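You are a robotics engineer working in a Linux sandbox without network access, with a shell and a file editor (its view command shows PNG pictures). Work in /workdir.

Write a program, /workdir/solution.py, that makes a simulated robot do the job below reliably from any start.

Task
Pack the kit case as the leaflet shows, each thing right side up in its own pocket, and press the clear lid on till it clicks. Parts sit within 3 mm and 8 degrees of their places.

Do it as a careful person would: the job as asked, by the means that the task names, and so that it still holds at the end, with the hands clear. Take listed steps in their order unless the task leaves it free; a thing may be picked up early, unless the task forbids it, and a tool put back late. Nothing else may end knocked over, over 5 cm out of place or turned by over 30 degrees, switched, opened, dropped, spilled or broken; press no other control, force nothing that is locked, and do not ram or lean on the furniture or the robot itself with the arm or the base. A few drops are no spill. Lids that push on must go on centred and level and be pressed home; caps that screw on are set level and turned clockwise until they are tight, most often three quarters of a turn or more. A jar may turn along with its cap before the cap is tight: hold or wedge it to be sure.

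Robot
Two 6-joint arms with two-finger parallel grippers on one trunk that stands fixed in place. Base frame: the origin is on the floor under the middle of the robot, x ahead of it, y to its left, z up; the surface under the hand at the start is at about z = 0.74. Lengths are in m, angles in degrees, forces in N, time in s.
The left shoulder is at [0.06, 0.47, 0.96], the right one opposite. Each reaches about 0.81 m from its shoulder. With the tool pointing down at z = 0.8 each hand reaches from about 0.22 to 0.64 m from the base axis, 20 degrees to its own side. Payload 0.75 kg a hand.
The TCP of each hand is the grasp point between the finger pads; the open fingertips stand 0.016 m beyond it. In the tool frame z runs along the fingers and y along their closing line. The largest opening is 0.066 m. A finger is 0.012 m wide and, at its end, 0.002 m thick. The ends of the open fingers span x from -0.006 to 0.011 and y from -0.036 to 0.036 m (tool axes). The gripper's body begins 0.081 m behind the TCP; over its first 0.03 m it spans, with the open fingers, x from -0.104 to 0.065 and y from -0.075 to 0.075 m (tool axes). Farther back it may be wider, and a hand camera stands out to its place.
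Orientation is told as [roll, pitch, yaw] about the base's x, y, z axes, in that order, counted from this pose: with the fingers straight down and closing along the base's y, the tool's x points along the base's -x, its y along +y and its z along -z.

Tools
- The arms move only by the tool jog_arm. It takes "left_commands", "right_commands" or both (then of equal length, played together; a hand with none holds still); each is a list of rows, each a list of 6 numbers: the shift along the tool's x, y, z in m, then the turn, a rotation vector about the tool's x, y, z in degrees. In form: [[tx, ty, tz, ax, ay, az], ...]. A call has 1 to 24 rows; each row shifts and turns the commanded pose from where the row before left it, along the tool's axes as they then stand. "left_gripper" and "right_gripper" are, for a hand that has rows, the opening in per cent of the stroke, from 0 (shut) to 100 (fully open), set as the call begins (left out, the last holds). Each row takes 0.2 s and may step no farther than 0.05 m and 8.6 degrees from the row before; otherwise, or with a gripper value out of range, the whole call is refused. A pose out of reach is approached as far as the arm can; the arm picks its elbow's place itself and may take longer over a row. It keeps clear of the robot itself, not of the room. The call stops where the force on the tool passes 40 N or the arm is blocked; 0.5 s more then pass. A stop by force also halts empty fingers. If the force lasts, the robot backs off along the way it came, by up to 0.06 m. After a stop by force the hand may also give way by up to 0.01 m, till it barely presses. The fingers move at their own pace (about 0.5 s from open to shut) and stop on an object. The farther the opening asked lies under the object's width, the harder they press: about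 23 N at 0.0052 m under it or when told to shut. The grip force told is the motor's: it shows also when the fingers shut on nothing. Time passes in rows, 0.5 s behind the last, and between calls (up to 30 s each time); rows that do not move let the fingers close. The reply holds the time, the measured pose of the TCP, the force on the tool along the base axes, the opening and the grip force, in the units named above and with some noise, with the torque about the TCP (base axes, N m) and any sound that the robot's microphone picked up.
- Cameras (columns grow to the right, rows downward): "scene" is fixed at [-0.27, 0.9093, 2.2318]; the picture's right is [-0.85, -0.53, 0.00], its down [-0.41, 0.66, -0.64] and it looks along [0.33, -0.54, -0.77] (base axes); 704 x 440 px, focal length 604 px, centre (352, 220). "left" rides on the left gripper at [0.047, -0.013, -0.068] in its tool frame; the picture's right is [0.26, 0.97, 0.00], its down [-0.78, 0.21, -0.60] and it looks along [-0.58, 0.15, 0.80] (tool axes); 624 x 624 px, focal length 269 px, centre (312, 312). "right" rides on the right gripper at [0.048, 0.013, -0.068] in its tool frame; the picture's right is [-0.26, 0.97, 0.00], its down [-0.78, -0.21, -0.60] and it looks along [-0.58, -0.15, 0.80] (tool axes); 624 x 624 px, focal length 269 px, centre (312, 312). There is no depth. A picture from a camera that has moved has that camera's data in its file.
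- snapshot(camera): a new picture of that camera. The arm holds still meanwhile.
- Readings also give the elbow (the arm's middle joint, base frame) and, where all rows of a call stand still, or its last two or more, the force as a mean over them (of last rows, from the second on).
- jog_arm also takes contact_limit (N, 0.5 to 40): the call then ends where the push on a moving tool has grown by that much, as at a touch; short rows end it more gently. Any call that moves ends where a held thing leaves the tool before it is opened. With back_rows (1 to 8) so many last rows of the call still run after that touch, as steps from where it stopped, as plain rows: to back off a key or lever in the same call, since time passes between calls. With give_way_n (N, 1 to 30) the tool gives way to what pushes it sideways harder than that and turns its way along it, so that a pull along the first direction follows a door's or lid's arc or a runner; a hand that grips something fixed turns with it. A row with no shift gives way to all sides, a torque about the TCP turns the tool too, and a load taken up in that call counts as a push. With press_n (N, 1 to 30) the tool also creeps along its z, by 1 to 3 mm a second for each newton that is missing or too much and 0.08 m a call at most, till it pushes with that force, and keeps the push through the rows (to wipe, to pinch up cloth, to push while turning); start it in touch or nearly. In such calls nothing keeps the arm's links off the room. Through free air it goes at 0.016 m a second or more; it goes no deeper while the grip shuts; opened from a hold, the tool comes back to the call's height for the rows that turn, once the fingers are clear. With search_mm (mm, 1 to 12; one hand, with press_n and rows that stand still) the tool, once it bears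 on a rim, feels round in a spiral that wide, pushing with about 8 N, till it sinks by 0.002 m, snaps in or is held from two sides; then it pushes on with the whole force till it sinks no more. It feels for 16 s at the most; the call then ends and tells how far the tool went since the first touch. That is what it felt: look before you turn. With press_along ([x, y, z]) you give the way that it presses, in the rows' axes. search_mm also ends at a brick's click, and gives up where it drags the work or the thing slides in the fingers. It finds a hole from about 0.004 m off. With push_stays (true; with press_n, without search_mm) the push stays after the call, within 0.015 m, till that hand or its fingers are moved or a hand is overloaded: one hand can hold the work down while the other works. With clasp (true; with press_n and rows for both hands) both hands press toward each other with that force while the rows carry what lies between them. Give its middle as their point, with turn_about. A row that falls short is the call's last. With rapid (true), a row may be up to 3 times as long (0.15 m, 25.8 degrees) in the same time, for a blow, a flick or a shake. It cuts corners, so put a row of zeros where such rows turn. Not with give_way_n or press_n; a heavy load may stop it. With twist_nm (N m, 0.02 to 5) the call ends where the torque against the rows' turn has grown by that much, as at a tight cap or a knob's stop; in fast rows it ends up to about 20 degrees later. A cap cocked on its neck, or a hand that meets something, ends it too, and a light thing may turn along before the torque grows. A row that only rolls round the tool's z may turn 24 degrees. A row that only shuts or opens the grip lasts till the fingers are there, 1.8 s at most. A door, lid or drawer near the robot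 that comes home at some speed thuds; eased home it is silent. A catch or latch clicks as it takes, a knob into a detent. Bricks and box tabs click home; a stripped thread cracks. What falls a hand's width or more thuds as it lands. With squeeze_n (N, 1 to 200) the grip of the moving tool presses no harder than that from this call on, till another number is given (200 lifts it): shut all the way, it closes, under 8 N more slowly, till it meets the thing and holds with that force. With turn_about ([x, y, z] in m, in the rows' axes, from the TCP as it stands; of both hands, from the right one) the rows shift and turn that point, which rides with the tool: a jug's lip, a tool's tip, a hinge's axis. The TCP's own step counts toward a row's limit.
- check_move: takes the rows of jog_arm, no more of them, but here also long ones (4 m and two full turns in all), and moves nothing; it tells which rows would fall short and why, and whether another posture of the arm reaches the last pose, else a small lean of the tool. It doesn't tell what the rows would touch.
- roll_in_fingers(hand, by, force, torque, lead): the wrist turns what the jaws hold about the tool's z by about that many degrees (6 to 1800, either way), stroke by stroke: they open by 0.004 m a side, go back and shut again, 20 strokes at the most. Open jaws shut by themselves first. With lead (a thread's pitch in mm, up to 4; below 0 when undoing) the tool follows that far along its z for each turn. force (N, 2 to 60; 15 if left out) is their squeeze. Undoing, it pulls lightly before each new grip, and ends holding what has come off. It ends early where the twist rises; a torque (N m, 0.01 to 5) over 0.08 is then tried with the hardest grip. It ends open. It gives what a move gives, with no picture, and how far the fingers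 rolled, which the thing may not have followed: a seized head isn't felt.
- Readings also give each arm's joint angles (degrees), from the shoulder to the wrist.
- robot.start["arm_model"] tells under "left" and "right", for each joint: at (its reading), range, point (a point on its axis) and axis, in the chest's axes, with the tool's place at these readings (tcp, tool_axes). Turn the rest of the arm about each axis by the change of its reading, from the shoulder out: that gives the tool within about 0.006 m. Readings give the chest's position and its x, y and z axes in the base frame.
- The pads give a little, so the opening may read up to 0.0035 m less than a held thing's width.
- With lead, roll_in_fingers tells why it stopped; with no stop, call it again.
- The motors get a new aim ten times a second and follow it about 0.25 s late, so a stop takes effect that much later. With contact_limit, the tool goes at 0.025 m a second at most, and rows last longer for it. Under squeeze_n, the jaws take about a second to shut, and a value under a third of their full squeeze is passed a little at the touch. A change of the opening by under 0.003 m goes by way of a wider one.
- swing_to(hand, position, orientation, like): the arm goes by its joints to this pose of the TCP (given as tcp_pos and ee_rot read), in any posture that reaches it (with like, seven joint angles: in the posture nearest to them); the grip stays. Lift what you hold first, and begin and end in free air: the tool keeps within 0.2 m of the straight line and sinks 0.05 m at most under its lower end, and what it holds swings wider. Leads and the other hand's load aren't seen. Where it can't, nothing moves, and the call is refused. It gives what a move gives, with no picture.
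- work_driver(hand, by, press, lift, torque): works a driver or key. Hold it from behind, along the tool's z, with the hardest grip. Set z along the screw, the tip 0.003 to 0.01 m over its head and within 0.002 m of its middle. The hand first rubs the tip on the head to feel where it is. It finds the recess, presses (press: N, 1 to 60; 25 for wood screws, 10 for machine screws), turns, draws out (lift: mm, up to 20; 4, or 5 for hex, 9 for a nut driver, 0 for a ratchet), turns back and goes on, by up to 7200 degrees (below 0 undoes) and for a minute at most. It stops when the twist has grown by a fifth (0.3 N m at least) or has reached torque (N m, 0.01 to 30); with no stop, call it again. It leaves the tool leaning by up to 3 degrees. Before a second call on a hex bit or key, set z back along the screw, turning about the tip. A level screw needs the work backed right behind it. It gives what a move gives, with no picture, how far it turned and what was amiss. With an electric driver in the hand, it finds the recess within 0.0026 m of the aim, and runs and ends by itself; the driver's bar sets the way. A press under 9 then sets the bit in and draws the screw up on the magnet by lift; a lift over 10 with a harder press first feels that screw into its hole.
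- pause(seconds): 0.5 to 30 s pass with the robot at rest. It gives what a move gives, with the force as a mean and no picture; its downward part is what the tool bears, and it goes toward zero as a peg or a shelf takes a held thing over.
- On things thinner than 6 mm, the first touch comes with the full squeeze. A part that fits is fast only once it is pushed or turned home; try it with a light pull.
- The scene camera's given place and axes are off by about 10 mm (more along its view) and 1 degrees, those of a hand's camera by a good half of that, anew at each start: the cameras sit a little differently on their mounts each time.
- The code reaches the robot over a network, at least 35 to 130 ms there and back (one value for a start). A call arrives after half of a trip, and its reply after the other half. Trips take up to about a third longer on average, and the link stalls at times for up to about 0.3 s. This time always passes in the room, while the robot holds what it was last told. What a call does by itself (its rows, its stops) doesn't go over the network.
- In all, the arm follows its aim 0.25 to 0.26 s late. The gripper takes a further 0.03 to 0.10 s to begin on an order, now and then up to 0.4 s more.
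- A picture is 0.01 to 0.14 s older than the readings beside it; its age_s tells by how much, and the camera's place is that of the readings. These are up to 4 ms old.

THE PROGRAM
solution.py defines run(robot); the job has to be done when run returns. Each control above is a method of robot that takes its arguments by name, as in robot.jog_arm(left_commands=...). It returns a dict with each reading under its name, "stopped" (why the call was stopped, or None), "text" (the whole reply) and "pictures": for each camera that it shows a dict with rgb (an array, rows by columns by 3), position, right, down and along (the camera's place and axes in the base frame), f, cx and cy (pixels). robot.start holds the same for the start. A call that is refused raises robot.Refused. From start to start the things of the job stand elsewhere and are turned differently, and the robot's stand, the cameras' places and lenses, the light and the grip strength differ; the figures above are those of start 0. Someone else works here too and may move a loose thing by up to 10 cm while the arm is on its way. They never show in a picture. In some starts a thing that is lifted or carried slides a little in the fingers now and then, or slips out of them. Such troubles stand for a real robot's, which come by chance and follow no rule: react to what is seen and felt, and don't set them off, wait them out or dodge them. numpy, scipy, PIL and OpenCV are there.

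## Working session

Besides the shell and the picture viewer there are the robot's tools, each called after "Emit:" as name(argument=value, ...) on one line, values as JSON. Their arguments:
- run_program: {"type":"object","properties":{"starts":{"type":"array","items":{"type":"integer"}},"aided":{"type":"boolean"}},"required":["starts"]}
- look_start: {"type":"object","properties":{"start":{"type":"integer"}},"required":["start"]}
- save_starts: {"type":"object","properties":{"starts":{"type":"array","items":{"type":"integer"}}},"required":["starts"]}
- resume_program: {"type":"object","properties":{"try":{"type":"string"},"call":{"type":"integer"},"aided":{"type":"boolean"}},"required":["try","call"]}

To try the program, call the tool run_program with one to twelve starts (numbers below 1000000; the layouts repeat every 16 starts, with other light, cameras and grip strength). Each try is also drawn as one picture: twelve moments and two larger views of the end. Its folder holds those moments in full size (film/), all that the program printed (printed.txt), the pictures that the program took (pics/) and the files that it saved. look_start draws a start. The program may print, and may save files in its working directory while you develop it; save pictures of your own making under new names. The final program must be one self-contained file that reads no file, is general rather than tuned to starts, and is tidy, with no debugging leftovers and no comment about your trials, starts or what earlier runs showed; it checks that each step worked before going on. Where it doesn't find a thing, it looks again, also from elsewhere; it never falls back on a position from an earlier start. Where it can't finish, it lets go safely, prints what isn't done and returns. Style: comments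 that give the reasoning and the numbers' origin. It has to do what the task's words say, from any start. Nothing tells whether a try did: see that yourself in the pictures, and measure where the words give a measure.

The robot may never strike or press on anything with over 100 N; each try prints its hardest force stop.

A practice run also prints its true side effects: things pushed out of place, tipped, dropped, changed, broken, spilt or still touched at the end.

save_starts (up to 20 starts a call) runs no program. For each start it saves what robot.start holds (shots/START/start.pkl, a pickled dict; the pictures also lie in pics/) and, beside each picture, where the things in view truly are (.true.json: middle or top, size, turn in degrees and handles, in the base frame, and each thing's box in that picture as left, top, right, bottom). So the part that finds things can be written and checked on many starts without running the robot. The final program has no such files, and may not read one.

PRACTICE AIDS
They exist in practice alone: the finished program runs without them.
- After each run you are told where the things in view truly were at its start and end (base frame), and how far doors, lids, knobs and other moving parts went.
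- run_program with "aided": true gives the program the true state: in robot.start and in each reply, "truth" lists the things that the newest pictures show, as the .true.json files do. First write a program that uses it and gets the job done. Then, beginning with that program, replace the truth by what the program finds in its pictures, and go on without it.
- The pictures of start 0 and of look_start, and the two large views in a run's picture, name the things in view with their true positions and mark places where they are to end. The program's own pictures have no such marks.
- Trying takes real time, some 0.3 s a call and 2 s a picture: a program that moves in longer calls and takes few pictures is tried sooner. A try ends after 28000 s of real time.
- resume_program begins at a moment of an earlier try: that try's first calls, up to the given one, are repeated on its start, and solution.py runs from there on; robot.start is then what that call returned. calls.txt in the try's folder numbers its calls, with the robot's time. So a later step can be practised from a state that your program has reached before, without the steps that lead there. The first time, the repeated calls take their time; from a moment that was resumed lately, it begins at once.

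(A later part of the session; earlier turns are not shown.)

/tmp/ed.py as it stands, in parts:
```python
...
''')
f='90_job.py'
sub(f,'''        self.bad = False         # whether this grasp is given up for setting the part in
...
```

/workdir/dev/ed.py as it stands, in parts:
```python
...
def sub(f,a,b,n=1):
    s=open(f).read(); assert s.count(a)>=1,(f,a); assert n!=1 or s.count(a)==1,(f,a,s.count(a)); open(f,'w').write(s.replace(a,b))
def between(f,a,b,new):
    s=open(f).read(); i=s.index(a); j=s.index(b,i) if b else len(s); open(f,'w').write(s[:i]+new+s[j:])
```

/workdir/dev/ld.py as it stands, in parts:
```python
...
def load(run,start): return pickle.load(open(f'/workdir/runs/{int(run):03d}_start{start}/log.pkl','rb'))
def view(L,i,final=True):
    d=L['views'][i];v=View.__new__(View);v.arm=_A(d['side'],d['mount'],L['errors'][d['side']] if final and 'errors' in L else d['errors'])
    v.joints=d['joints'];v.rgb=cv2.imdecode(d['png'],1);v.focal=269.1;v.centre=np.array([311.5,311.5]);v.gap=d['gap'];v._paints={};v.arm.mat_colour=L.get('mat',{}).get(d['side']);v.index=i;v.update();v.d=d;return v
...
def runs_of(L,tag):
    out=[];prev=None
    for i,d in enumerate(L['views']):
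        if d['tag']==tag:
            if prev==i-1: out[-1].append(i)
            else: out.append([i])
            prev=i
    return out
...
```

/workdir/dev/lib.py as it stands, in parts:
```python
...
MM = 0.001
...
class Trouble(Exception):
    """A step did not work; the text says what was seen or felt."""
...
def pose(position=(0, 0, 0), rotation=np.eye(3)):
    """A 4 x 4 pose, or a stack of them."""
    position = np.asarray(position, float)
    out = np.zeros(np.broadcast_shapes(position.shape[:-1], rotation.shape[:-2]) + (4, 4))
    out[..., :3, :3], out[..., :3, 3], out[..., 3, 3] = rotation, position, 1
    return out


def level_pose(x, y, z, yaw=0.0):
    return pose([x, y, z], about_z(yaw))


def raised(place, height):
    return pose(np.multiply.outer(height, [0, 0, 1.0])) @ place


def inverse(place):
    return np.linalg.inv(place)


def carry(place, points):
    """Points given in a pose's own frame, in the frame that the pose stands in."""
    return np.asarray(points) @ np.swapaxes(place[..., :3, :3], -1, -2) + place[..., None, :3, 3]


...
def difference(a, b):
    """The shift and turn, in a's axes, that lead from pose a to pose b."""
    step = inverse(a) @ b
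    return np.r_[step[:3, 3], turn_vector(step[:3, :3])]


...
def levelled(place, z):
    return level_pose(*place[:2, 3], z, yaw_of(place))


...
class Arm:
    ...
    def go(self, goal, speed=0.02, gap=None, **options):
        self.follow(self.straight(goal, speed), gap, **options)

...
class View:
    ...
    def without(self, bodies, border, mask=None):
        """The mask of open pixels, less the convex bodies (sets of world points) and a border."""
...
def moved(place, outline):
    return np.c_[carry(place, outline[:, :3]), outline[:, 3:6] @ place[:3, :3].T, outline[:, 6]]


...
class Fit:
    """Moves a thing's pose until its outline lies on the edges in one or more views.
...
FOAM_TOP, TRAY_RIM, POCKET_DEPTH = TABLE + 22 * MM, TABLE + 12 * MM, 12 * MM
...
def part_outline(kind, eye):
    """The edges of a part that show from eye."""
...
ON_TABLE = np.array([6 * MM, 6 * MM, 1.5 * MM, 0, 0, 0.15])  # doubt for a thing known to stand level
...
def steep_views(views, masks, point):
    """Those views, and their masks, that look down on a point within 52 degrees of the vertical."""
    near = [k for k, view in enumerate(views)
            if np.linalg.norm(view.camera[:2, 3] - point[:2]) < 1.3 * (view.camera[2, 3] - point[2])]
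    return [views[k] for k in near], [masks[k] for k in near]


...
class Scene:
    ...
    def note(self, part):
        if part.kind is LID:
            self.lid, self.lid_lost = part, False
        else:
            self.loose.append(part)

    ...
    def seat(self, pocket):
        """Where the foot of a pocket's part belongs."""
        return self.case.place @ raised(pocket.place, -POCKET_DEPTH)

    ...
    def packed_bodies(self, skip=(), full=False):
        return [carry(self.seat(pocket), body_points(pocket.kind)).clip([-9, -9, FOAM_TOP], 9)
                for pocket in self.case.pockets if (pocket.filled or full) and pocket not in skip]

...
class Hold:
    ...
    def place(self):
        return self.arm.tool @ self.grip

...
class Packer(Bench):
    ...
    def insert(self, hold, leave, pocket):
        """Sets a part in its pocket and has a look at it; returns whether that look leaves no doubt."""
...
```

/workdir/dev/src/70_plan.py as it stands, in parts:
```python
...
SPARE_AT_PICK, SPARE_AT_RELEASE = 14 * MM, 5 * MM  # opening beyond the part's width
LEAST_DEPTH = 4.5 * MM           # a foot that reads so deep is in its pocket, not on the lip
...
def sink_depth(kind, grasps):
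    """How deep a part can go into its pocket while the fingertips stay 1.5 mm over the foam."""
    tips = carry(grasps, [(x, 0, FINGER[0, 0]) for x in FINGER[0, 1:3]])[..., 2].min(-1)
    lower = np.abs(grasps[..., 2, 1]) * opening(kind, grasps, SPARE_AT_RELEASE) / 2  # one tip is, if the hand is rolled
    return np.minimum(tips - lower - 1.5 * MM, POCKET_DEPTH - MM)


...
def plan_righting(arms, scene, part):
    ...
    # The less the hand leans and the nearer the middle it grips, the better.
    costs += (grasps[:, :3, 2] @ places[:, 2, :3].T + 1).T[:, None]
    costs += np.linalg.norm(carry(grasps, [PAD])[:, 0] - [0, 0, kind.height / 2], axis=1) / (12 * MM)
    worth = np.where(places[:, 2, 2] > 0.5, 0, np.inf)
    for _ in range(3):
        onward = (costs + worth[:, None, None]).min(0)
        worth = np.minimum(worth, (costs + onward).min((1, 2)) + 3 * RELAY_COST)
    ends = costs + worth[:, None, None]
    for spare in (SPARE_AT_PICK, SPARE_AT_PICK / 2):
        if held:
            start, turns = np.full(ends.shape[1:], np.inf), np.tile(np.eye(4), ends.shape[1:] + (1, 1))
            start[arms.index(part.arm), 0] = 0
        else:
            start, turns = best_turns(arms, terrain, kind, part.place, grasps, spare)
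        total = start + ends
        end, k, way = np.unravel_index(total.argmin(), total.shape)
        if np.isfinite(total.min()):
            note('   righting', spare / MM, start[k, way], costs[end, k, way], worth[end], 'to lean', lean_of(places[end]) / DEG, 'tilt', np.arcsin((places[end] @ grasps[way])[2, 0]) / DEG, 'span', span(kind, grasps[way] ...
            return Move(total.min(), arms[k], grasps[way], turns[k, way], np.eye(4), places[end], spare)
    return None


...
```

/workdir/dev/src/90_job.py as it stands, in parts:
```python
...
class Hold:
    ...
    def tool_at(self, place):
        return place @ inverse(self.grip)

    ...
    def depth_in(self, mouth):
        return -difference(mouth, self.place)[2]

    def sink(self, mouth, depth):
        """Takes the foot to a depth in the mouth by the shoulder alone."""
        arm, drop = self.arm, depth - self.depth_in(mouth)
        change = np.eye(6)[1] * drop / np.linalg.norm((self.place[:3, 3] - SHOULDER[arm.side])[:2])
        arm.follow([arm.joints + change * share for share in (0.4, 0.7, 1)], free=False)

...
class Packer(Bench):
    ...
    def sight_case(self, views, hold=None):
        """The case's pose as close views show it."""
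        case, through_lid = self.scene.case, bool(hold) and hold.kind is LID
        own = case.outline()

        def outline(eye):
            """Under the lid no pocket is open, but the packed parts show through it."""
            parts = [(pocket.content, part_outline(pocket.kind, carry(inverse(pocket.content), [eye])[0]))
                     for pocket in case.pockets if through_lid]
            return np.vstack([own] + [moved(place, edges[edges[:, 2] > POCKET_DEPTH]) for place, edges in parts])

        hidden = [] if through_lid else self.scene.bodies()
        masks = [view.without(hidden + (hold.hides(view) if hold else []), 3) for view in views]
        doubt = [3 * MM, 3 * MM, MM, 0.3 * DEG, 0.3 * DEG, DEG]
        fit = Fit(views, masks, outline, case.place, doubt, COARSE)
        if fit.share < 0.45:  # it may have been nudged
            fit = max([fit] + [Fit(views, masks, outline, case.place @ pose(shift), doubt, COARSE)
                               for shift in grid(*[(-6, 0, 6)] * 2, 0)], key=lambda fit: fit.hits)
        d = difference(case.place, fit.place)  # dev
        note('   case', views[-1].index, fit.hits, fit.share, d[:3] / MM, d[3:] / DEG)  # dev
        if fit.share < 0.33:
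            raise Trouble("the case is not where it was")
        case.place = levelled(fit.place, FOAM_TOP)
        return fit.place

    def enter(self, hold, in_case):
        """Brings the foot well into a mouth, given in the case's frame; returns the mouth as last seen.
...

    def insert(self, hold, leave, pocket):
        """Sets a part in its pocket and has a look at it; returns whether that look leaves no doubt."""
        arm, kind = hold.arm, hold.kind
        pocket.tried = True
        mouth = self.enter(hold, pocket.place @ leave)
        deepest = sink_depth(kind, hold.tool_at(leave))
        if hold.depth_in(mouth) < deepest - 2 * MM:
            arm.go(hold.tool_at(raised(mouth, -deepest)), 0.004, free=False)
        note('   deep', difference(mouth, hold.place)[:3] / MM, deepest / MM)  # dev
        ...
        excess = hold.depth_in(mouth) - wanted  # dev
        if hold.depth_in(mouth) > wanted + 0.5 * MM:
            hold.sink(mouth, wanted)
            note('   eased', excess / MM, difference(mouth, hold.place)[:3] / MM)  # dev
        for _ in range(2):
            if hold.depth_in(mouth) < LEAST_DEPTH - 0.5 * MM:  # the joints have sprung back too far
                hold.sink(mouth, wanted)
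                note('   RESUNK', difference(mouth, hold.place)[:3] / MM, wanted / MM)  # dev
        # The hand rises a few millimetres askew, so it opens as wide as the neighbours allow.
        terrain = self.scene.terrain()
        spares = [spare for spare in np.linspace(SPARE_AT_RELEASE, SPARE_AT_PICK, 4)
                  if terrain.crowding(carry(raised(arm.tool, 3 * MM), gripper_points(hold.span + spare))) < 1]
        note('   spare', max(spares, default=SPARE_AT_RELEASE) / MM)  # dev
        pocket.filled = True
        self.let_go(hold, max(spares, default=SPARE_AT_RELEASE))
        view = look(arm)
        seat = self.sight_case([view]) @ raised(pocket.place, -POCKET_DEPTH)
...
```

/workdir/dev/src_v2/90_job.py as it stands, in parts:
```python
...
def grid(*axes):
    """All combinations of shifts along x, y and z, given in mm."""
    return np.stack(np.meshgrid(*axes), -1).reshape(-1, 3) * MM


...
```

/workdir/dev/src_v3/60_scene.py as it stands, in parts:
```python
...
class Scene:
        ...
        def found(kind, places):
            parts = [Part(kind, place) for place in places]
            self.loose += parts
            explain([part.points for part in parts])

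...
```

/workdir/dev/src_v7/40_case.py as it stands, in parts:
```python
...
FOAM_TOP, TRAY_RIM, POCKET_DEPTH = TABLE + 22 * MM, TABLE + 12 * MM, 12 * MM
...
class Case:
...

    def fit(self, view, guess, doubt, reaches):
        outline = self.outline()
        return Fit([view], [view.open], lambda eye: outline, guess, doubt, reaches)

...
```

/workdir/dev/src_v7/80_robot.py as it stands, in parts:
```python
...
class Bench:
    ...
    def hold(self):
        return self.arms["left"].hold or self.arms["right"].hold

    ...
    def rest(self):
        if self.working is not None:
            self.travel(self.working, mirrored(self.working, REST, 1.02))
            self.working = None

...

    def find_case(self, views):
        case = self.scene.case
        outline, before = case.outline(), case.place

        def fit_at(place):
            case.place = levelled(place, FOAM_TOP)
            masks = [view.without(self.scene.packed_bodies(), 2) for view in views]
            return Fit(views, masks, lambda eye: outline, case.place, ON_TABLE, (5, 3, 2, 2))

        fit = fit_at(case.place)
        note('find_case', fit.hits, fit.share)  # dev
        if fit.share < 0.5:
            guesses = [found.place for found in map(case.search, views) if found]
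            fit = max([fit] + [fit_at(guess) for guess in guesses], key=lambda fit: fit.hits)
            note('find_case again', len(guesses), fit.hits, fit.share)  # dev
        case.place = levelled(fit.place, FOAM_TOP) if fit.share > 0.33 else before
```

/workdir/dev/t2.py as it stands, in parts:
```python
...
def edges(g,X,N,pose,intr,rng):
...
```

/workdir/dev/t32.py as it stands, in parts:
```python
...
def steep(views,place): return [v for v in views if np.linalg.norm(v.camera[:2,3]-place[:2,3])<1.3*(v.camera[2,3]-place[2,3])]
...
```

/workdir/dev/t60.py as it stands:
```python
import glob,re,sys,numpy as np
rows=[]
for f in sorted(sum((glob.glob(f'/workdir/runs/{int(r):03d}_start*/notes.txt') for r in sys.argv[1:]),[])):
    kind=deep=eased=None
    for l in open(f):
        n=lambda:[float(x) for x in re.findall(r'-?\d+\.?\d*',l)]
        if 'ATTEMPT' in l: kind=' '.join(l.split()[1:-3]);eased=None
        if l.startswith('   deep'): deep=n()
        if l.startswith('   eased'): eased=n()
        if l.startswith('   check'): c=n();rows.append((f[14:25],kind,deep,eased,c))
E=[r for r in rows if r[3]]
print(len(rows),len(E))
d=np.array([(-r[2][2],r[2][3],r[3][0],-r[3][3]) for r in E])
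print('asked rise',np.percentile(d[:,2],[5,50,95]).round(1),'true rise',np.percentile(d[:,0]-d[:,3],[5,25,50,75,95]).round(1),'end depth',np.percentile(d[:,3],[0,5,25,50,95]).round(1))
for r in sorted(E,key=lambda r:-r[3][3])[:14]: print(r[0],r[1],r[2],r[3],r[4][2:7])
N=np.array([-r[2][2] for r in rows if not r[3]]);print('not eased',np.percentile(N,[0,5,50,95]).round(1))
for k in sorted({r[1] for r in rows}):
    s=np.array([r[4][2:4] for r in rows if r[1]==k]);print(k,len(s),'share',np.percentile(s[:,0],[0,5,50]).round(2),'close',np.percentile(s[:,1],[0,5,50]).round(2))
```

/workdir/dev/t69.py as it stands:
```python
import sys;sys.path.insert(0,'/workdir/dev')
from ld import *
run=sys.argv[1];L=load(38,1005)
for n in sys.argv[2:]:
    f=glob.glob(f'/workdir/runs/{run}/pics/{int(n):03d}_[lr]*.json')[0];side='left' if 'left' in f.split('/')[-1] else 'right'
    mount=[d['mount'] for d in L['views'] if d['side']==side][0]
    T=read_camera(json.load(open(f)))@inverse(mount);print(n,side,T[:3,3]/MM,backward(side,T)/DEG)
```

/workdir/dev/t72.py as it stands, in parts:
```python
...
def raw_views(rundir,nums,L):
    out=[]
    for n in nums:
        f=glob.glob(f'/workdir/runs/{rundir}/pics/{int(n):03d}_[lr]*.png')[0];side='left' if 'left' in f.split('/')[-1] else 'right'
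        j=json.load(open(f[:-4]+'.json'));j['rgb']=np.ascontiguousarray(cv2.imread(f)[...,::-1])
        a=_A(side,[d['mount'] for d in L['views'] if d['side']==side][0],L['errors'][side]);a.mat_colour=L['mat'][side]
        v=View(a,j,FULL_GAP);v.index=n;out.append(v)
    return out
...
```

View /tmp/a.png

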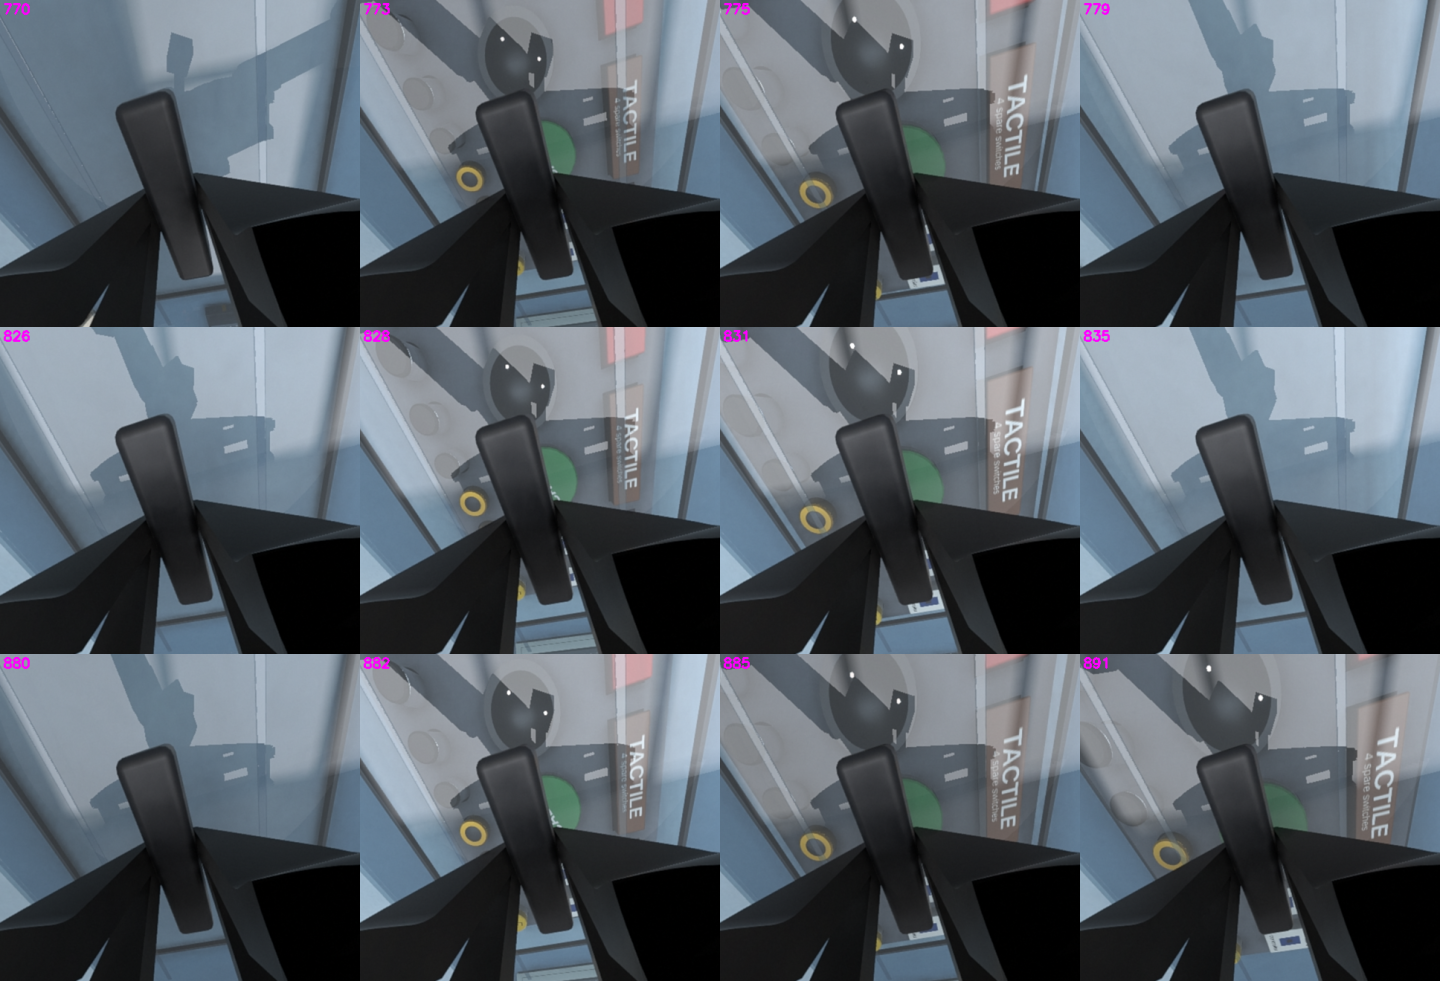

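```bash
cd /workdir && cp -r dev/src dev/src_v8 && python dev/t69.py 039_start2011 639 641 644 646 741 743 745 747 605 607 609 611 622 624 626 629; grep -h -B3 -A6 RESUNK runs/04[0-4]*/notes.txt | head -40; python dev/t60.py 31 32 33 35 36 37 38 45 2>&1 | tail -12
```

```text
639 right [ 606.28 -214.2   843.5 ] [19.11 64.   26.81 18.34 88.08 90.42]
641 right [ 509.54 -128.48  886.66] [ 43.16  57.29  31.77 -17.13  97.58 119.84]
644 right [ 445.66 -195.04  873.79] [38.8  26.83 88.67 -9.01 61.   77.67]
646 right [ 538.76 -206.96  876.75] [ 24.84  34.55  75.93  12.92  57.13 -53.9 ]
741 left [716.4  304.52 913.96] [-16.87  54.14  36.2   10.66  60.36 152.17]
743 left [715.55 304.97 913.17] [-16.76  54.24  35.99  10.22  60.83 152.32]
745 left [716.03 305.14 911.33] [-16.79  54.59  35.66  10.42  60.94 152.12]
747 left [714.48 305.18 902.  ] [-16.8   54.88  36.65  10.42  60.34 152.3 ]
605 left [575.82  88.39 950.09] [-32.51  51.33  32.66 -13.31  75.35  31.49]
607 left [551.53 269.22 934.22] [-24.64  46.9   41.27   6.55 100.27  43.39]
609 left [579.83 383.83 934.4 ] [-13.11  50.37  35.48  10.2  106.41  45.  ]
611 left [561.08 513.16 933.96] [  2.61  52.47  32.81   6.46 115.46  24.95]
622 right [ 582.43 -114.32  940.58] [ 32.09  48.04  39.87   7.2   72.02 -26.46]
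624 right [ 562.31 -287.24  937.02] [ 23.68  50.99  33.56 -10.27 105.77 -35.21]
626 right [ 593.15 -415.83  935.48] [ 11.57  55.06  27.23 -16.67 110.22 -47.06]
629 right [ 543.81 -523.82  941.49] [ -3.26  47.25  41.7   -8.2  113.03 -14.58]
not eased [ 2.6  4.5  7.6 10.2]
ball 14 share [0.73 0.76 0.91] close [0.59 0.6  0.76]
ball seat 14 share [0.88 0.91 0.94] close [0.75 0.76 0.83]
blue switch box 14 share [0.76 0.86 0.96] close [0.71 0.72 0.91]
brown switch box 15 share [0.61 0.74 0.94] close [0.56 0.65 0.88]
cable tin 14 share [0.82 0.84 0.96] close [0.69 0.72 0.84]
controller pack 29 share [0.54 0.86 0.93] close [0.48 0.78 0.85]
knob 20 share [0.78 0.81 0.85] close [0.68 0.7  0.76]
lube pot 10 share [0.94 0.94 0.98] close [0.81 0.82 0.86]
red switch box 14 share [0.94 0.94 0.98] close [0.87 0.88 0.92]
screw vial 10 share [0.91 0.92 0.98] close [0.81 0.81 0.85]
tenting leg 40 share [0.09 0.86 0.93] close [0.08 0.78 0.87]
```

```bash
cd /workdir && sed -n 1,202p dev/src/10_base.py
```

```text
"""Packs the kit case in the leaflet's order and presses its clear lid on.

The pockets leave 0.75 mm a side, while the arms are read some 10 mm and several degrees off.
So each arm is first calibrated against the case, whose pockets make a good target. Then every
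part is found, taken, measured in the fingers, lined up over its pocket, set in and checked.
Lengths are in m and angles in radians, unless a comment says otherwise.
"""
from collections import Counter
from functools import lru_cache
from itertools import combinations

import cv2
import numpy as np
from scipy.optimize import least_squares
from scipy.spatial.transform import Rotation

MM = 0.001
DEG = np.pi / 180
TABLE = 0.74  # The world is laid so that the table has this height; calibration takes up the rest.
SIDES = ("left", "right")


class Trouble(Exception):
    """A step did not work; the text says what was seen or felt."""


SNAGS = (Trouble, ValueError, cv2.error)  # the last two come of pictures that show too little to work on


# ---------------------------------------------------------------- poses

def turn(vector):
    return Rotation.from_rotvec(np.reshape(vector, (-1, 3))).as_matrix().reshape(np.shape(vector) + (3,))


def turn_vector(rotation):
    return Rotation.from_matrix(rotation).as_rotvec()


def about_z(angle):
    return turn(np.multiply.outer(angle, [0, 0, 1.0]))


def about_y(angle):
    return turn(np.multiply.outer(angle, [0, 1.0, 0]))


def pose(position=(0, 0, 0), rotation=np.eye(3)):
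    """A 4 x 4 pose, or a stack of them."""
    position = np.asarray(position, float)
    out = np.zeros(np.broadcast_shapes(position.shape[:-1], rotation.shape[:-2]) + (4, 4))
    out[..., :3, :3], out[..., :3, 3], out[..., 3, 3] = rotation, position, 1
    return out


def level_pose(x, y, z, yaw=0.0):
    return pose([x, y, z], about_z(yaw))


def raised(place, height):
    return pose(np.multiply.outer(height, [0, 0, 1.0])) @ place


def inverse(place):
    return np.linalg.inv(place)


def carry(place, points):
    """Points given in a pose's own frame, in the frame that the pose stands in."""
    return np.asarray(points) @ np.swapaxes(place[..., :3, :3], -1, -2) + place[..., None, :3, 3]


def small_move(six):
    return pose(six[:3], turn(six[3:]))


def difference(a, b):
    """The shift and turn, in a's axes, that lead from pose a to pose b."""
    step = inverse(a) @ b
    return np.r_[step[:3, 3], turn_vector(step[:3, :3])]


def yaw_of(place):
    return np.arctan2(place[1, 0], place[0, 0])


def levelled(place, z):
    return level_pose(*place[:2, 3], z, yaw_of(place))


def lean_of(place):
    return np.arccos(np.clip(place[2, 2], -1, 1))


def grid(*axes):
    """All combinations of shifts along x, y and z, given in mm."""
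    return np.stack(np.meshgrid(*axes), -1).reshape(-1, 3) * MM


FINGERS_DOWN = np.diag([-1.0, 1.0, -1.0])


def hand_rotation(heading, tilt):
    """The fingers close along a level line; the camera looks, and the tips lean, toward heading."""
    return about_z(heading) @ about_y(-tilt) @ FINGERS_DOWN


# ---------------------------------------------------------------- the arm's geometry
# Links and joint ranges as robot.start["arm_model"] gives them; the ranges are kept a little
# short, the elbow short of straight (11 degrees) and the wrist's pitch short of its singularity.

SHOULDER = {"left": np.array([0.06, 0.47, 0.96]), "right": np.array([0.06, -0.47, 0.96])}
UPPER_ARM, FOREARM, HAND = np.array([0.06, 0, 0.3]), 0.3, 0.2
JOINTS_LOW = np.array([-165, -95, 24, -165, 14, -171]) * DEG
JOINTS_HIGH = np.array([165, 69.2, 168, 165, 121, 171]) * DEG


def chain(side, q):
    """The tool's pose, and each joint's axis and a point on it; q may be a stack of postures."""
    swung = about_z(q[..., 0])
    upper = swung @ about_y(q[..., 1])
    fore = upper @ about_y(q[..., 2])
    rolled = fore @ about_z(q[..., 3])
    hand = rolled @ about_y(q[..., 4])
    elbow = SHOULDER[side] + upper @ UPPER_ARM
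    wrist = elbow + fore[..., 2] * FOREARM
    axes = np.array([swung[..., 2], swung[..., 1], swung[..., 1], fore[..., 2], rolled[..., 1], hand[..., 2]])
    points = np.array(np.broadcast_arrays(SHOULDER[side], SHOULDER[side], elbow, wrist, wrist, wrist))
    return pose(wrist + hand[..., 2] * HAND, hand @ about_z(q[..., 5])), axes, points


def reach_to(place):
    """The level distance from the nearer shoulder."""
    return min(np.linalg.norm((place[:3, 3] - SHOULDER[side])[:2]) for side in SIDES)


def forward(side, q):
    return chain(side, q)[0]


def backward(side, tool):
    """Elbow-up joint angles for a tool pose or a stack of them; too far a pose straightens the elbow."""
    wrist = tool[..., :3, 3] - tool[..., :3, 2] * HAND - SHOULDER[side]
    swing = np.arctan2(wrist[..., 1], wrist[..., 0])
    out, up = np.hypot(wrist[..., 0], wrist[..., 1]), wrist[..., 2]
    span, upper = np.hypot(out, up), np.linalg.norm(UPPER_ARM)
    cosine = np.clip((upper ** 2 + span ** 2 - FOREARM ** 2) / (2 * upper * span), -1, 1)
    lean = np.arctan2(out, up) - np.arccos(cosine)
    fore = np.arctan2(out - upper * np.sin(lean), up - upper * np.cos(lean))
    lift = lean - np.arctan2(UPPER_ARM[0], UPPER_ARM[2])
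    m = np.swapaxes(about_z(swing) @ about_y(fore), -1, -2) @ tool[..., :3, :3]
    return np.stack([swing, lift, fore - lift, np.arctan2(m[..., 1, 2], m[..., 0, 2]),
                     np.arccos(np.clip(m[..., 2, 2], -1, 1)), np.arctan2(m[..., 2, 1], -m[..., 2, 0])], -1)


# ---------------------------------------------------------------- the gripper's shape
# Measured in its own and the other hand's camera, in tool axes (mm). A finger's sections from tip
# to root: z, x from and to, and how far its inner and outer face lie beyond half the opening.

FINGER = np.array([(16, -2, 8, 0, 2), (-20, -14, 18, 3, 17), (-35, -19, 22, 4.5, 24),
                   (-53, -26, 28, 6, 28), (-60, -25, 26, 7, 28)]) * MM
BLOCKS = np.array([((-40, 32), (-80, 80), (-105, -75)),      # rail
                   ((-118, -60), (-33, 33), (-142, -93)),    # block on the far side
                   ((43, 67), (-27, 27), (-97, -73)),        # hand camera
                   ((-40, 40), (-40, 40), (-220, -105))]) * MM  # wrist
FULL_GAP = 0.0661


def finger_corners(gap, sign):
    return np.array([(x, sign * (gap / 2 + y), z) for z, x0, x1, y0, y1 in FINGER
                     for x in (x0, x1) for y in (y0, y1)])


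def block_points(block):
    """Points round the two faces of a block that lie across the fingers."""
    xs, ys = (np.linspace(low, high, int((high - low) / 0.012) + 2) for low, high in block[:2])
    return [(x, y, z) for z in block[2] for x in xs for y in ys if x in (xs[0], xs[-1]) or y in (ys[0], ys[-1])]


HOUSING = np.vstack([block_points(block) for block in BLOCKS])


@lru_cache
def gripper_points(gap):
    """Points all over the gripper, close enough together that no part fits between them."""
    points = []
    for z in np.r_[16:-20:-4, -20:-61:-8] * MM:
        x0, x1, y0, y1 = (np.interp(-z, -FINGER[:, 0], FINGER[:, k]) for k in range(1, 5))
        points += [(x, sign * (gap / 2 + y), z) for x in np.linspace(x0, x1, 4)
                   for y in (y0, (y0 + y1) / 2, y1) for sign in (-1, 1)]
    return np.vstack([points, HOUSING])


STAND_FRONT, STAND_TOP = 0.188, 0.912  # where check_move finds the robot's stand, and 12 mm to spare
OUTERMOST = np.vstack([HOUSING[::2]] + [finger_corners(FULL_GAP, sign)[:4] for sign in (-1, 1)])


def leeway(side, q):
    """How far the joints may turn till one ends or the hand meets the stand; below 0 is out of reach."""
    points = carry(forward(side, q), OUTERMOST)
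    clear = np.maximum(points[..., 0] - STAND_FRONT, points[..., 2] - STAND_TOP).min(-1)
    return np.minimum(np.minimum(q - JOINTS_LOW, JOINTS_HIGH - q).min(-1), clear / HAND)
```

```bash
cd /workdir && cat > dev/t74.py <<'E'
import sys;sys.path.insert(0,'/workdir/dev')
from ld import *
from t72 import raw_views
def packed(case):
    own=case.outline()
    def outline(eye):
        parts=[(p.content,part_outline(p.kind,carry(inverse(p.content),[eye])[0])) for p in case.pockets if p.filled]
        return np.vstack([own]+[moved(pl,e[e[:,2]>POCKET_DEPTH]) for pl,e in parts])
    return outline
def test(tag,V,place,filled):
    sc=Scene();case=sc.case;case.place=place
    for p,f in zip(case.pockets,filled):p.tried=p.filled=f
    own=case.outline();t=time.time()
    old=Fit(V,[v.without(sc.packed_bodies(),2) for v in V],lambda e:own,place,ON_TABLE,(5,3,2,2))
    new=Fit(V,[v.open for v in V],packed(case),place,ON_TABLE,(5,3,2,2))
    S=steep_views(V,[v.open for v in V],place[:3,3]);st=Fit(*S,packed(case),place,ON_TABLE,(5,3,2,2))
    null=[Fit(*S,packed(case),place@level_pose(x,y,0,a),ON_TABLE,(5,3,2,2)).share for x,y,a in((.028,0,0),(0,.03,0),(.085,0,0),(0,0,np.pi),(.01,.01,.1))]
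    print(tag,sum(filled),'old %d %.2f new %d %.2f steep(%d) %d %.2f null %.2f'%(old.hits,old.share,new.hits,new.share,len(S[0]),st.hits,st.share,max(null)),'d',difference(place,old.place)[[0,1,5]]*[1e3,1e3,57],difference(place,st.place)[[0,1,5]]*[1e3,1e3,57],flush=True)
if __name__=='__main__':
  L=load(45,2011)
  for nums in [[605,607,609,611,613,615,617,619,622,624,626,629,631,633,635,637],[757,759,761,763,765,767,769,771,774,776,778,780,782,784,786,788]]:
    test('2011',raw_views('039_start2011',nums,L),L['views'][-1]['state']['case'],[True]*16)
  for f in sorted(glob.glob('/workdir/runs/03[1-8]*/log.pkl')+glob.glob('/workdir/runs/045*/log.pkl'))[::2]:
    L=pickle.load(open(f,'rb'))
    for idx in runs_of(L,'survey')[-2:]:
        st=L['views'][idx[0]]['state']
        if len(idx)>=12 and 'hold' not in st: test(f.split('/')[-2],[view(L,i) for i in idx[:16]],st['case'],st['filled'])
E
python dev/t74.py
```

```text
2011 16 old 194 0.46 new 2213 0.66 steep(7) 2210 0.66 null 0.35 d [ 0.97 -0.45 -0.8 ] [ 0.87 -0.97 -0.64]
2011 16 old 190 0.40 new 2217 0.60 steep(8) 2088 0.59 null 0.30 d [ 1.06 -0.57 -0.68] [ 0.99 -0.7  -0.56]
032_start80 8 old 887 0.87 new 2400 0.79 steep(7) 2400 0.79 null 0.35 d [-0.28  0.35  0.05] [-0.33  0.46  0.  ]
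032_start84 5 old 1732 0.88 new 2430 0.81 steep(7) 2200 0.82 null 0.31 d [0.15 0.07 0.03] [ 0.23 -0.08  0.05]
032_start84 8 old 1167 0.84 new 2841 0.80 steep(7) 2673 0.83 null 0.31 d [ 0.22  0.04 -0.05] [ 0.52 -0.35 -0.01]
033_start100 11 old 893 0.87 new 2950 0.77 steep(7) 2943 0.80 null 0.35 d [-0.02  0.07 -0.01] [-0.05  0.01  0.04]
033_start100 16 old 393 0.77 new 3085 0.75 steep(7) 3016 0.78 null 0.38 d [ 0.67 -0.54 -0.16] [ 1.03 -0.57 -0.01]
033_start96 6 old 1086 0.88 new 1965 0.80 steep(7) 1957 0.80 null 0.38 d [-0.13  0.03 -0.06] [-0.17  0.06 -0.08]
033_start96 16 old 357 0.69 new 2239 0.76 steep(7) 2130 0.75 null 0.33 d [-0.05  0.6   0.07] [-0.23  0.4   0.07]
035_start1010 16 old 304 0.59 new 2899 0.65 steep(7) 2884 0.67 null 0.37 d [-0.51  1.64  0.09] [-0.79  0.96  0.12]
037_start1010 16 old 391 0.71 new 2731 0.72 steep(7) 2636 0.73 null 0.37 d [0.35 0.14 0.14] [0.14 0.21 0.13]
038_start1010 16 old 302 0.55 new 2470 0.62 steep(7) 2144 0.62 null 0.33 d [ 0.31  0.27 -0.01] [ 0.2   0.1  -0.08]
038_start1010 16 old 336 0.66 new 2997 0.70 steep(7) 2693 0.69 null 0.31 d [ 3.04  2.52 -0.19] [ 3.12  2.59 -0.25]
```

```bash
cd /workdir && python - <<'E'
import sys;sys.path.insert(0,'/workdir/dev');from ed import *
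sub('40_case.py','''    def fit(self, view, guess, doubt, reaches):
''','''    def packed_outline(self, eye):
        """The same, with the packed parts as they show from eye: a full case has little else to be known by."""
        parts = [(pocket.content, part_outline(pocket.kind, carry(inverse(pocket.content), [eye])[0]))
                 for pocket in self.pockets if pocket.filled]
        return np.vstack([self.outline()] + [moved(place, edges[edges[:, 2] > POCKET_DEPTH]) for place, edges in parts])

    def fit(self, view, guess, doubt, reaches):
''')
s=open('dev/src/80_robot.py').read()
i=s.index('    def find_case(self, views):')
s=s[:i]+'''    def find_case(self, views):
        """Where it stands, the case shows 0.6 of its outline or more; a wrong place 0.38 at most."""
        case = self.scene.case

        def fit_at(place):
            shown = steep_views(views, [view.open for view in views], place[:3, 3])
            return Fit(*shown, case.packed_outline, levelled(place, FOAM_TOP), ON_TABLE, (5, 3, 2, 2))

        fit = fit_at(case.place)
        note('find_case', fit.hits, fit.share)  # dev
        if fit.share < 0.5:  # it may have been moved, by 10 cm at most; the leaflet's picture of it is farther off
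            guesses = [found.place for found in map(case.search, views)
                       if found and np.linalg.norm((found.place - case.place)[:2, 3]) < 0.13]
            fit = max([fit] + [fit_at(guess) for guess in guesses], key=lambda fit: fit.share)
            note('find_case again', len(guesses), fit.hits, fit.share)  # dev
        if fit.share > 0.45:
            case.place = levelled(fit.place, FOAM_TOP)
'''
open('dev/src/80_robot.py','w').write(s)
between('90_job.py','''        own = case.outline()
''','''        hidden = [] if through_lid''','''        own = case.outline()
        outline = case.packed_outline if through_lid else lambda eye: own
''')
E
cat dev/ed.py; grep -n -A22 "def sight_case" dev/src/90_job.py
```

```text
import os;os.chdir('/workdir/dev/src')
def sub(f,a,b,n=1):
    s=open(f).read(); assert s.count(a)>=1,(f,a); assert n!=1 or s.count(a)==1,(f,a,s.count(a)); open(f,'w').write(s.replace(a,b))
def between(f,a,b,new):
    s=open(f).read(); i=s.index(a); j=s.index(b,i) if b else len(s); open(f,'w').write(s[:i]+new+s[j:])
210:    def sight_case(self, views, hold=None):
211-        """The case's pose as close views show it."""
212-        case, through_lid = self.scene.case, bool(hold) and hold.kind is LID
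213-        own = case.outline()
214-
215-        def outline(eye):
216-            """Under the lid no pocket is open, but the packed parts show through it."""
217-            parts = [(pocket.content, part_outline(pocket.kind, carry(inverse(pocket.content), [eye])[0]))
218-                     for pocket in case.pockets if through_lid]
219-            return np.vstack([own] + [moved(place, edges[edges[:, 2] > POCKET_DEPTH]) for place, edges in parts])
220-
221-        hidden = [] if through_lid else self.scene.bodies()
222-        masks = [view.without(hidden + (hold.hides(view) if hold else []), 3) for view in views]
223-        doubt = [3 * MM, 3 * MM, MM, 0.3 * DEG, 0.3 * DEG, DEG]
224-        fit = Fit(views, masks, outline, case.place, doubt, COARSE)
225-        if fit.share < 0.45:  # it may have been nudged
226-            fit = max([fit] + [Fit(views, masks, outline, case.place @ pose(shift), doubt, COARSE)
227-                               for shift in grid(*[(-6, 0, 6)] * 2, 0)], key=lambda fit: fit.hits)
228-        d = difference(case.place, fit.place)  # dev
229-        note('   case', views[-1].index, fit.hits, fit.share, d[:3] / MM, d[3:] / DEG)  # dev
230-        if fit.share < 0.33:
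231-            raise Trouble("the case is not where it was")
232-        case.place = levelled(fit.place, FOAM_TOP)Traceback (most recent call last):
  File "<stdin>", line 11, in <module>
FileNotFoundError: [Errno 2] No such file or directory: 'dev/src/80_robot.py'
```

```bash
cd /workdir && python - <<'E'
import sys;sys.path.insert(0,'/workdir/dev');from ed import *
between('80_robot.py','    def find_case(self, views):',None,'''    def find_case(self, views):
        """Where it stands, the case shows 0.6 of its outline or more; a wrong place 0.38 at most."""
        case = self.scene.case

        def fit_at(place):
            shown = steep_views(views, [view.open for view in views], place[:3, 3])
            return Fit(*shown, case.packed_outline, levelled(place, FOAM_TOP), ON_TABLE, (5, 3, 2, 2))

        fit = fit_at(case.place)
        note('find_case', fit.hits, fit.share)  # dev
        if fit.share < 0.5:  # it may have been moved, by 10 cm at most; the leaflet's picture of it is farther off
            guesses = [found.place for found in map(case.search, views)
                       if found and np.linalg.norm((found.place - case.place)[:2, 3]) < 0.13]
            fit = max([fit] + [fit_at(guess) for guess in guesses], key=lambda fit: fit.share)
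            note('find_case again', len(guesses), fit.hits, fit.share)  # dev
        if fit.share > 0.45:
            case.place = levelled(fit.place, FOAM_TOP)
''')
between('90_job.py','''        own = case.outline()
''','''        hidden = [] if through_lid''','''        own = case.outline()
        outline = case.packed_outline if through_lid else lambda eye: own
''')
between('90_job.py','    def insert(self, hold, leave, pocket):','        # The hand rises a few','''    def seat(self, hold, leave, pocket):
        """Takes a part as deep into its pocket as the fingertips allow.

        Far out, a joint that breaks loose over the last millimetres may throw the foot out again.
        Then the part goes in anew, and stays at the depth where it comes to rest.
        """
        for first in (True, False, False):
            mouth = self.enter(hold, pocket.place @ leave)
            deepest = sink_depth(hold.kind, hold.tool_at(leave))
            if first and hold.depth_in(mouth) < deepest - 2 * MM:
                hold.arm.go(hold.tool_at(raised(mouth, -deepest)), 0.004, free=False)
            note('   deep', difference(mouth, hold.place)[:3] / MM, deepest / MM)  # dev
            # Fingertips that bear on the foam would drag the case as they part, and stay against the part.
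            wanted = max(deepest - MM, LEAST_DEPTH + MM)
            excess = hold.depth_in(mouth) - wanted  # dev
            if first and hold.depth_in(mouth) > wanted + 0.5 * MM:
                hold.sink(mouth, wanted)
                note('   eased', excess / MM, difference(mouth, hold.place)[:3] / MM)  # dev
            for _ in range(2):
                if 0 < hold.depth_in(mouth) < LEAST_DEPTH - 0.5 * MM:  # the joints have sprung back too far
                    hold.sink(mouth, wanted)
                    note('   RESUNK', difference(mouth, hold.place)[:3] / MM, wanted / MM)  # dev
            if hold.depth_in(mouth) >= LEAST_DEPTH - 0.5 * MM:
                return
            note('   OUT AGAIN', difference(mouth, hold.place)[:3] / MM)  # dev
        raise Trouble(f"the {hold.kind.name} does not stay in its pocket")

    def insert(self, hold, leave, pocket):
        """Sets a part in its pocket and has a look at it; returns whether that look leaves no doubt."""
        arm, kind = hold.arm, hold.kind
        pocket.tried = True
        self.seat(hold, leave, pocket)
''')
sub('70_plan.py','''    for spare in (SPARE_AT_PICK, SPARE_AT_PICK / 2):
''','''    # Failing a square grasp, the pads meet a block rolled and square it up, as one that is wedged in a pocket's mouth.
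    rolled = [(SPARE_AT_PICK, (-24, -12, 12, 24))] * (not kind.round)
    for spare, rolls in [(SPARE_AT_PICK, (0,)), (SPARE_AT_PICK / 2, (0,))] + rolled:
''')
sub('70_plan.py','''part.place, grasps, spare)
        total''','''part.place, grasps, spare, rolls=rolls)
        total''')
E
grep -l "find_case again 1 582" runs/*/notes.txt; grep -h "is not as it was\|not where it was" runs/0[2-4]*/printed.txt | sort | uniq -c; python - <<'E'
import glob,re,numpy as np
d=[];fin=[]
for f in glob.glob('/workdir/runs/0[3-4]*/notes.txt'):
    T=open(f).read().split('\n');last=None
    for l in T:
        if 'ATTEMPT' in l: d.append(float(l.split()[-1]));last=None
        if l.startswith(('   deep','   eased','   RESUNK')): last=(-float(re.findall(r'\[(.*?)\]',l)[0].split()[2]),f[14:32])
        if l.startswith('   spare') and last: fin.append(last)
print(len(d),np.percentile(d,[0,1,5,25,50,75,95]));print(sorted(fin)[:14])
E
```

```text
runs/027_start61/notes.txt
      1 Taking stock again, because the ball seat is not as it was.
      1 Taking stock again, because the blue switch box is not as it was.
      1 Taking stock again, because the brown switch box is not as it was.
      2 Taking stock again, because the cable tin is not as it was.
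      2 Taking stock again, because the case is not where it was.
      2 Taking stock again, because the controller pack is not as it was.
      1 Taking stock again, because the knob is not as it was.
      1 Taking stock again, because the lid is not as it was.
      3 Taking stock again, because the red switch box is not as it was.
      1 exception the brown switch box is not where it was
      1 exception the cable tin is not as it was
267 [ 2.59    3.5618  5.473   6.72    7.72    8.825  11.185 ]
[(1.5, '032_start84/notes.'), (2.0, '032_start80/notes.'), (2.3, '030_start78/notes.'), (3.1, '032_start83/notes.'), (3.9, '030_start79/notes.'), (4.1, '037_start1010/note'), (4.3, '030_start79/notes.'), (4.3, '032_start84/notes.'), (4.4, '037_start1005/note'), (4.5, '032_start80/notes.'), (4.6, '032_start88/notes.'), (4.6, '033_start99/notes.'), (4.6, '038_start1005/note'), (4.7, '030_start76/notes.')]
```

```bash
cd /workdir && grep -n -B12 -A6 "find_case again 1 582" runs/027_start61/notes.txt | cut -c1-170; grep -n "self.seat\|def seat\| seat = " dev/src/90_job.py
```

```text
269-   line [-0.2 -3.4 0.0] 5.66
270-   line [-0.1 1.2 0.0] 6.34
271-   line [-0.1 -0.6 0.0] 6.64
272-   sink [-0.6 0.3 -2.9] [0.2, 0.5, -1.5] inside 6.00
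273-   bear 0 [-0.9 0.9 -7.9] [-6.4, -5.7, 4.0]
274-   hand 213 49 0.80 [-0.1 0.0 0.1 0.1] | 0.81 [-0.3 0.0 0.2 0.6] gap 20.60
275-   ATTEMPT knob 0 0 8.34
276-   deep [-0.7 0.7 -8.3] 8.84
277-   case 214 23 0.46 [-6.0 -0.2 -0.0] [0.0 -0.0 0.0]
278-   check 214 79 0.13 0.12 [0.3 0.0 -0.0] [0.0 -0.0 -0.0]
279-TROUBLE the knob does not seem to sit in its pocket
280-find_case 272 0.34
281:find_case again 1 582 0.73
282-   pocket brown switch box True 0.52 0.56 0.53 0.59 [0.2 -4.0 0.5]
283-   stock []
284-tenting leg left tilt -10 lean 0 cost 0.64  [381.6 51.6] t 915.00
285-   sight 231 51 0.63 [0.6 -1.0 -1.3] [0.0 0.0 -0.0]
286-   sight 232 101 0.62 [-0.4 0.6 1.1] [0.0 0.0 0.0]
287-   off [1.0 -0.8 -0.6] held 233 46 0.51 [0.5 0.6 -0.1] [0.1 -0.0 0.0] gap 14.70
11:        self.seated_grip = grip  # as it was when the part last came to rest in the fingers
50:        kind, shown, expected = self.kind, ([view], [view.open]), view.tool @ self.seated_grip
62:            fit, self.seated_grip = slid, inverse(view.tool) @ slid.place
270:    def seat(self, hold, leave, pocket):
301:        self.seat(hold, leave, pocket)
310:        seat = self.sight_case([view]) @ raised(pocket.place, -POCKET_DEPTH)
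```

```bash
cd /workdir && python - <<'E'
import sys;sys.path.insert(0,'/workdir/dev');from ed import *
sub('90_job.py','def seat(self, hold','def lower_in(self, hold')
sub('90_job.py','self.seat(hold, leave','self.lower_in(hold, leave')
sub('80_robot.py','''< 0.13]
''','''< 0.13]
            guesses += list(case.place @ pose(grid(*[(-7, 0, 7)] * 2, 0)))
''')
E
sh dev/mk.sh dev/rec.py dev/e8.py
```

```text
(no output)
```

Emit:
run_program(starts=[2003,2010])

```text
start 2003: the program ran to its end; ended at 943 s after 647 calls; force stops 0; side effects: none; picture: runs/046_start2003/film.png
truly, at the start (base frame, m): kit case middle [0.487, -0.122, 0.751], turned 1.0 degrees; red switch box middle [0.454, -0.398, 0.751], turned -10.0 degrees; brown switch box middle [0.432, -0.509, 0.751], turned -14.0 degrees; blue switch box middle [0.445, -0.455, 0.751], turned 11.0 degrees; white controller pack middle [0.41, -0.309, 0.751], turned -45.0 degrees; white controller pack middle [0.353, -0.272, 0.751], turned 0.0 degrees; purple ball middle [0.676, 0.297, 0.757], turned -69.0 degrees; black ball seat middle [0.422, 0.216, 0.751], turned -112.0 degrees; cable tin middle [0.388, 0.328, 0.752], turned -99.0 degrees; tenting leg middle [0.492, 0.265, 0.757], turned 68.0 degrees; tenting leg middle [0.572, 0.143, 0.757], turned 151.0 degrees; tenting leg middle [0.651, 0.101, 0.757], turned -158.0 degrees; tenting leg middle [0.366, 0.136, 0.757], turned -156.0 degrees; brass knob middle [0.485, 0.196, 0.751], turned -115.0 degrees; brass knob middle [0.747, 0.228, 0.751], turned 42.0 degrees; screw vial middle [0.651, 0.16, 0.76], turned 62.0 degrees
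truly, at the end (base frame, m): kit case middle [0.486, -0.123, 0.751], turned 0.0 degrees; red switch box middle [0.401, -0.063, 0.761], turned 0.0 degrees; brown switch box middle [0.485, -0.062, 0.761], turned 0.0 degrees; blue switch box middle [0.57, -0.062, 0.761], turned -180.0 degrees; white controller pack middle [0.59, -0.122, 0.761], turned 0.0 degrees; white controller pack middle [0.548, -0.122, 0.761], turned 1.0 degrees; purple ball middle [0.384, -0.123, 0.767], turned -99.0 degrees; black ball seat middle [0.434, -0.124, 0.761], turned -158.0 degrees; cable tin middle [0.493, -0.122, 0.762], turned -158.0 degrees; tenting leg middle [0.435, -0.183, 0.767], turned -1.0 degrees; tenting leg middle [0.407, -0.184, 0.767], turned 70.0 degrees; tenting leg middle [0.379, -0.184, 0.767], turned 61.0 degrees; tenting leg middle [0.463, -0.183, 0.767], turned 164.0 degrees; brass knob middle [0.526, -0.182, 0.761], turned 174.0 degrees; brass knob middle [0.494, -0.183, 0.761], turned -99.0 degrees; screw vial middle [0.558, -0.182, 0.77], turned -8.0 degrees

start 2010: the program ran to its end; ended at 1440 s after 946 calls; force stops 0; side effects: none; picture: runs/046_start2010/film.png
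truly, at the start (base frame, m): kit case middle [0.406, -0.127, 0.751], turned -92.0 degrees; red switch box middle [0.262, -0.181, 0.751], turned -97.0 degrees; brown switch box middle [0.348, -0.564, 0.751], turned -83.0 degrees; blue switch box middle [0.378, -0.383, 0.751], turned 145.0 degrees; white controller pack middle [0.263, -0.348, 0.751], turned -109.0 degrees; white controller pack middle [0.31, -0.452, 0.751], turned -115.0 degrees; purple ball middle [0.37, 0.202, 0.757], turned 137.0 degrees; black ball seat middle [0.479, 0.086, 0.751], turned 26.0 degrees; cable tin middle [0.583, -0.107, 0.752], turned 170.0 degrees; tenting leg middle [0.413, 0.301, 0.757], turned -110.0 degrees; tenting leg middle [0.365, 0.294, 0.757], turned 101.0 degrees; tenting leg middle [0.551, 0.225, 0.757], turned -82.0 degrees; tenting leg middle [0.313, 0.323, 0.757], turned -5.0 degrees; brass knob middle [0.559, 0.183, 0.751], turned 57.0 degrees; brass knob middle [0.316, 0.112, 0.751], turned 160.0 degrees; screw vial middle [0.274, 0.072, 0.76], turned 96.0 degrees
truly, at the end (base frame, m): kit case middle [0.404, -0.126, 0.751], turned -92.0 degrees; red switch box middle [0.467, -0.043, 0.761], turned 88.0 degrees; brown switch box middle [0.465, -0.128, 0.761], turned 88.0 degrees; blue switch box middle [0.461, -0.214, 0.761], turned -92.0 degrees; white controller pack middle [0.401, -0.231, 0.761], turned -92.0 degrees; white controller pack middle [0.402, -0.189, 0.761], turned -92.0 degrees; purple ball middle [0.407, -0.023, 0.767], turned 107.0 degrees; black ball seat middle [0.405, -0.074, 0.761], turned 6.0 degrees; cable tin middle [0.404, -0.133, 0.762], turned 180.0 degrees; tenting leg middle [0.346, -0.043, 0.767], turned -93.0 degrees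; tenting leg middle [0.346, -0.071, 0.767], turned 68.0 degrees; tenting leg middle [0.348, -0.016, 0.767], turned 118.0 degrees; tenting leg middle [0.345, -0.1, 0.767], turned 5.0 degrees; brass knob middle [0.343, -0.164, 0.761], turned 67.0 degrees; brass knob middle [0.343, -0.132, 0.761], turned 138.0 degrees; screw vial middle [0.342, -0.195, 0.77], turned 125.0 degrees
Taking stock again, because the tenting leg does not seem to sit in its pocket.
Taking stock again, because the left arm did not get to its place.
Taking stock again, because the left arm did not get to its place.
Taking stock again, because the tenting leg does not seem to sit in its pocket.
```

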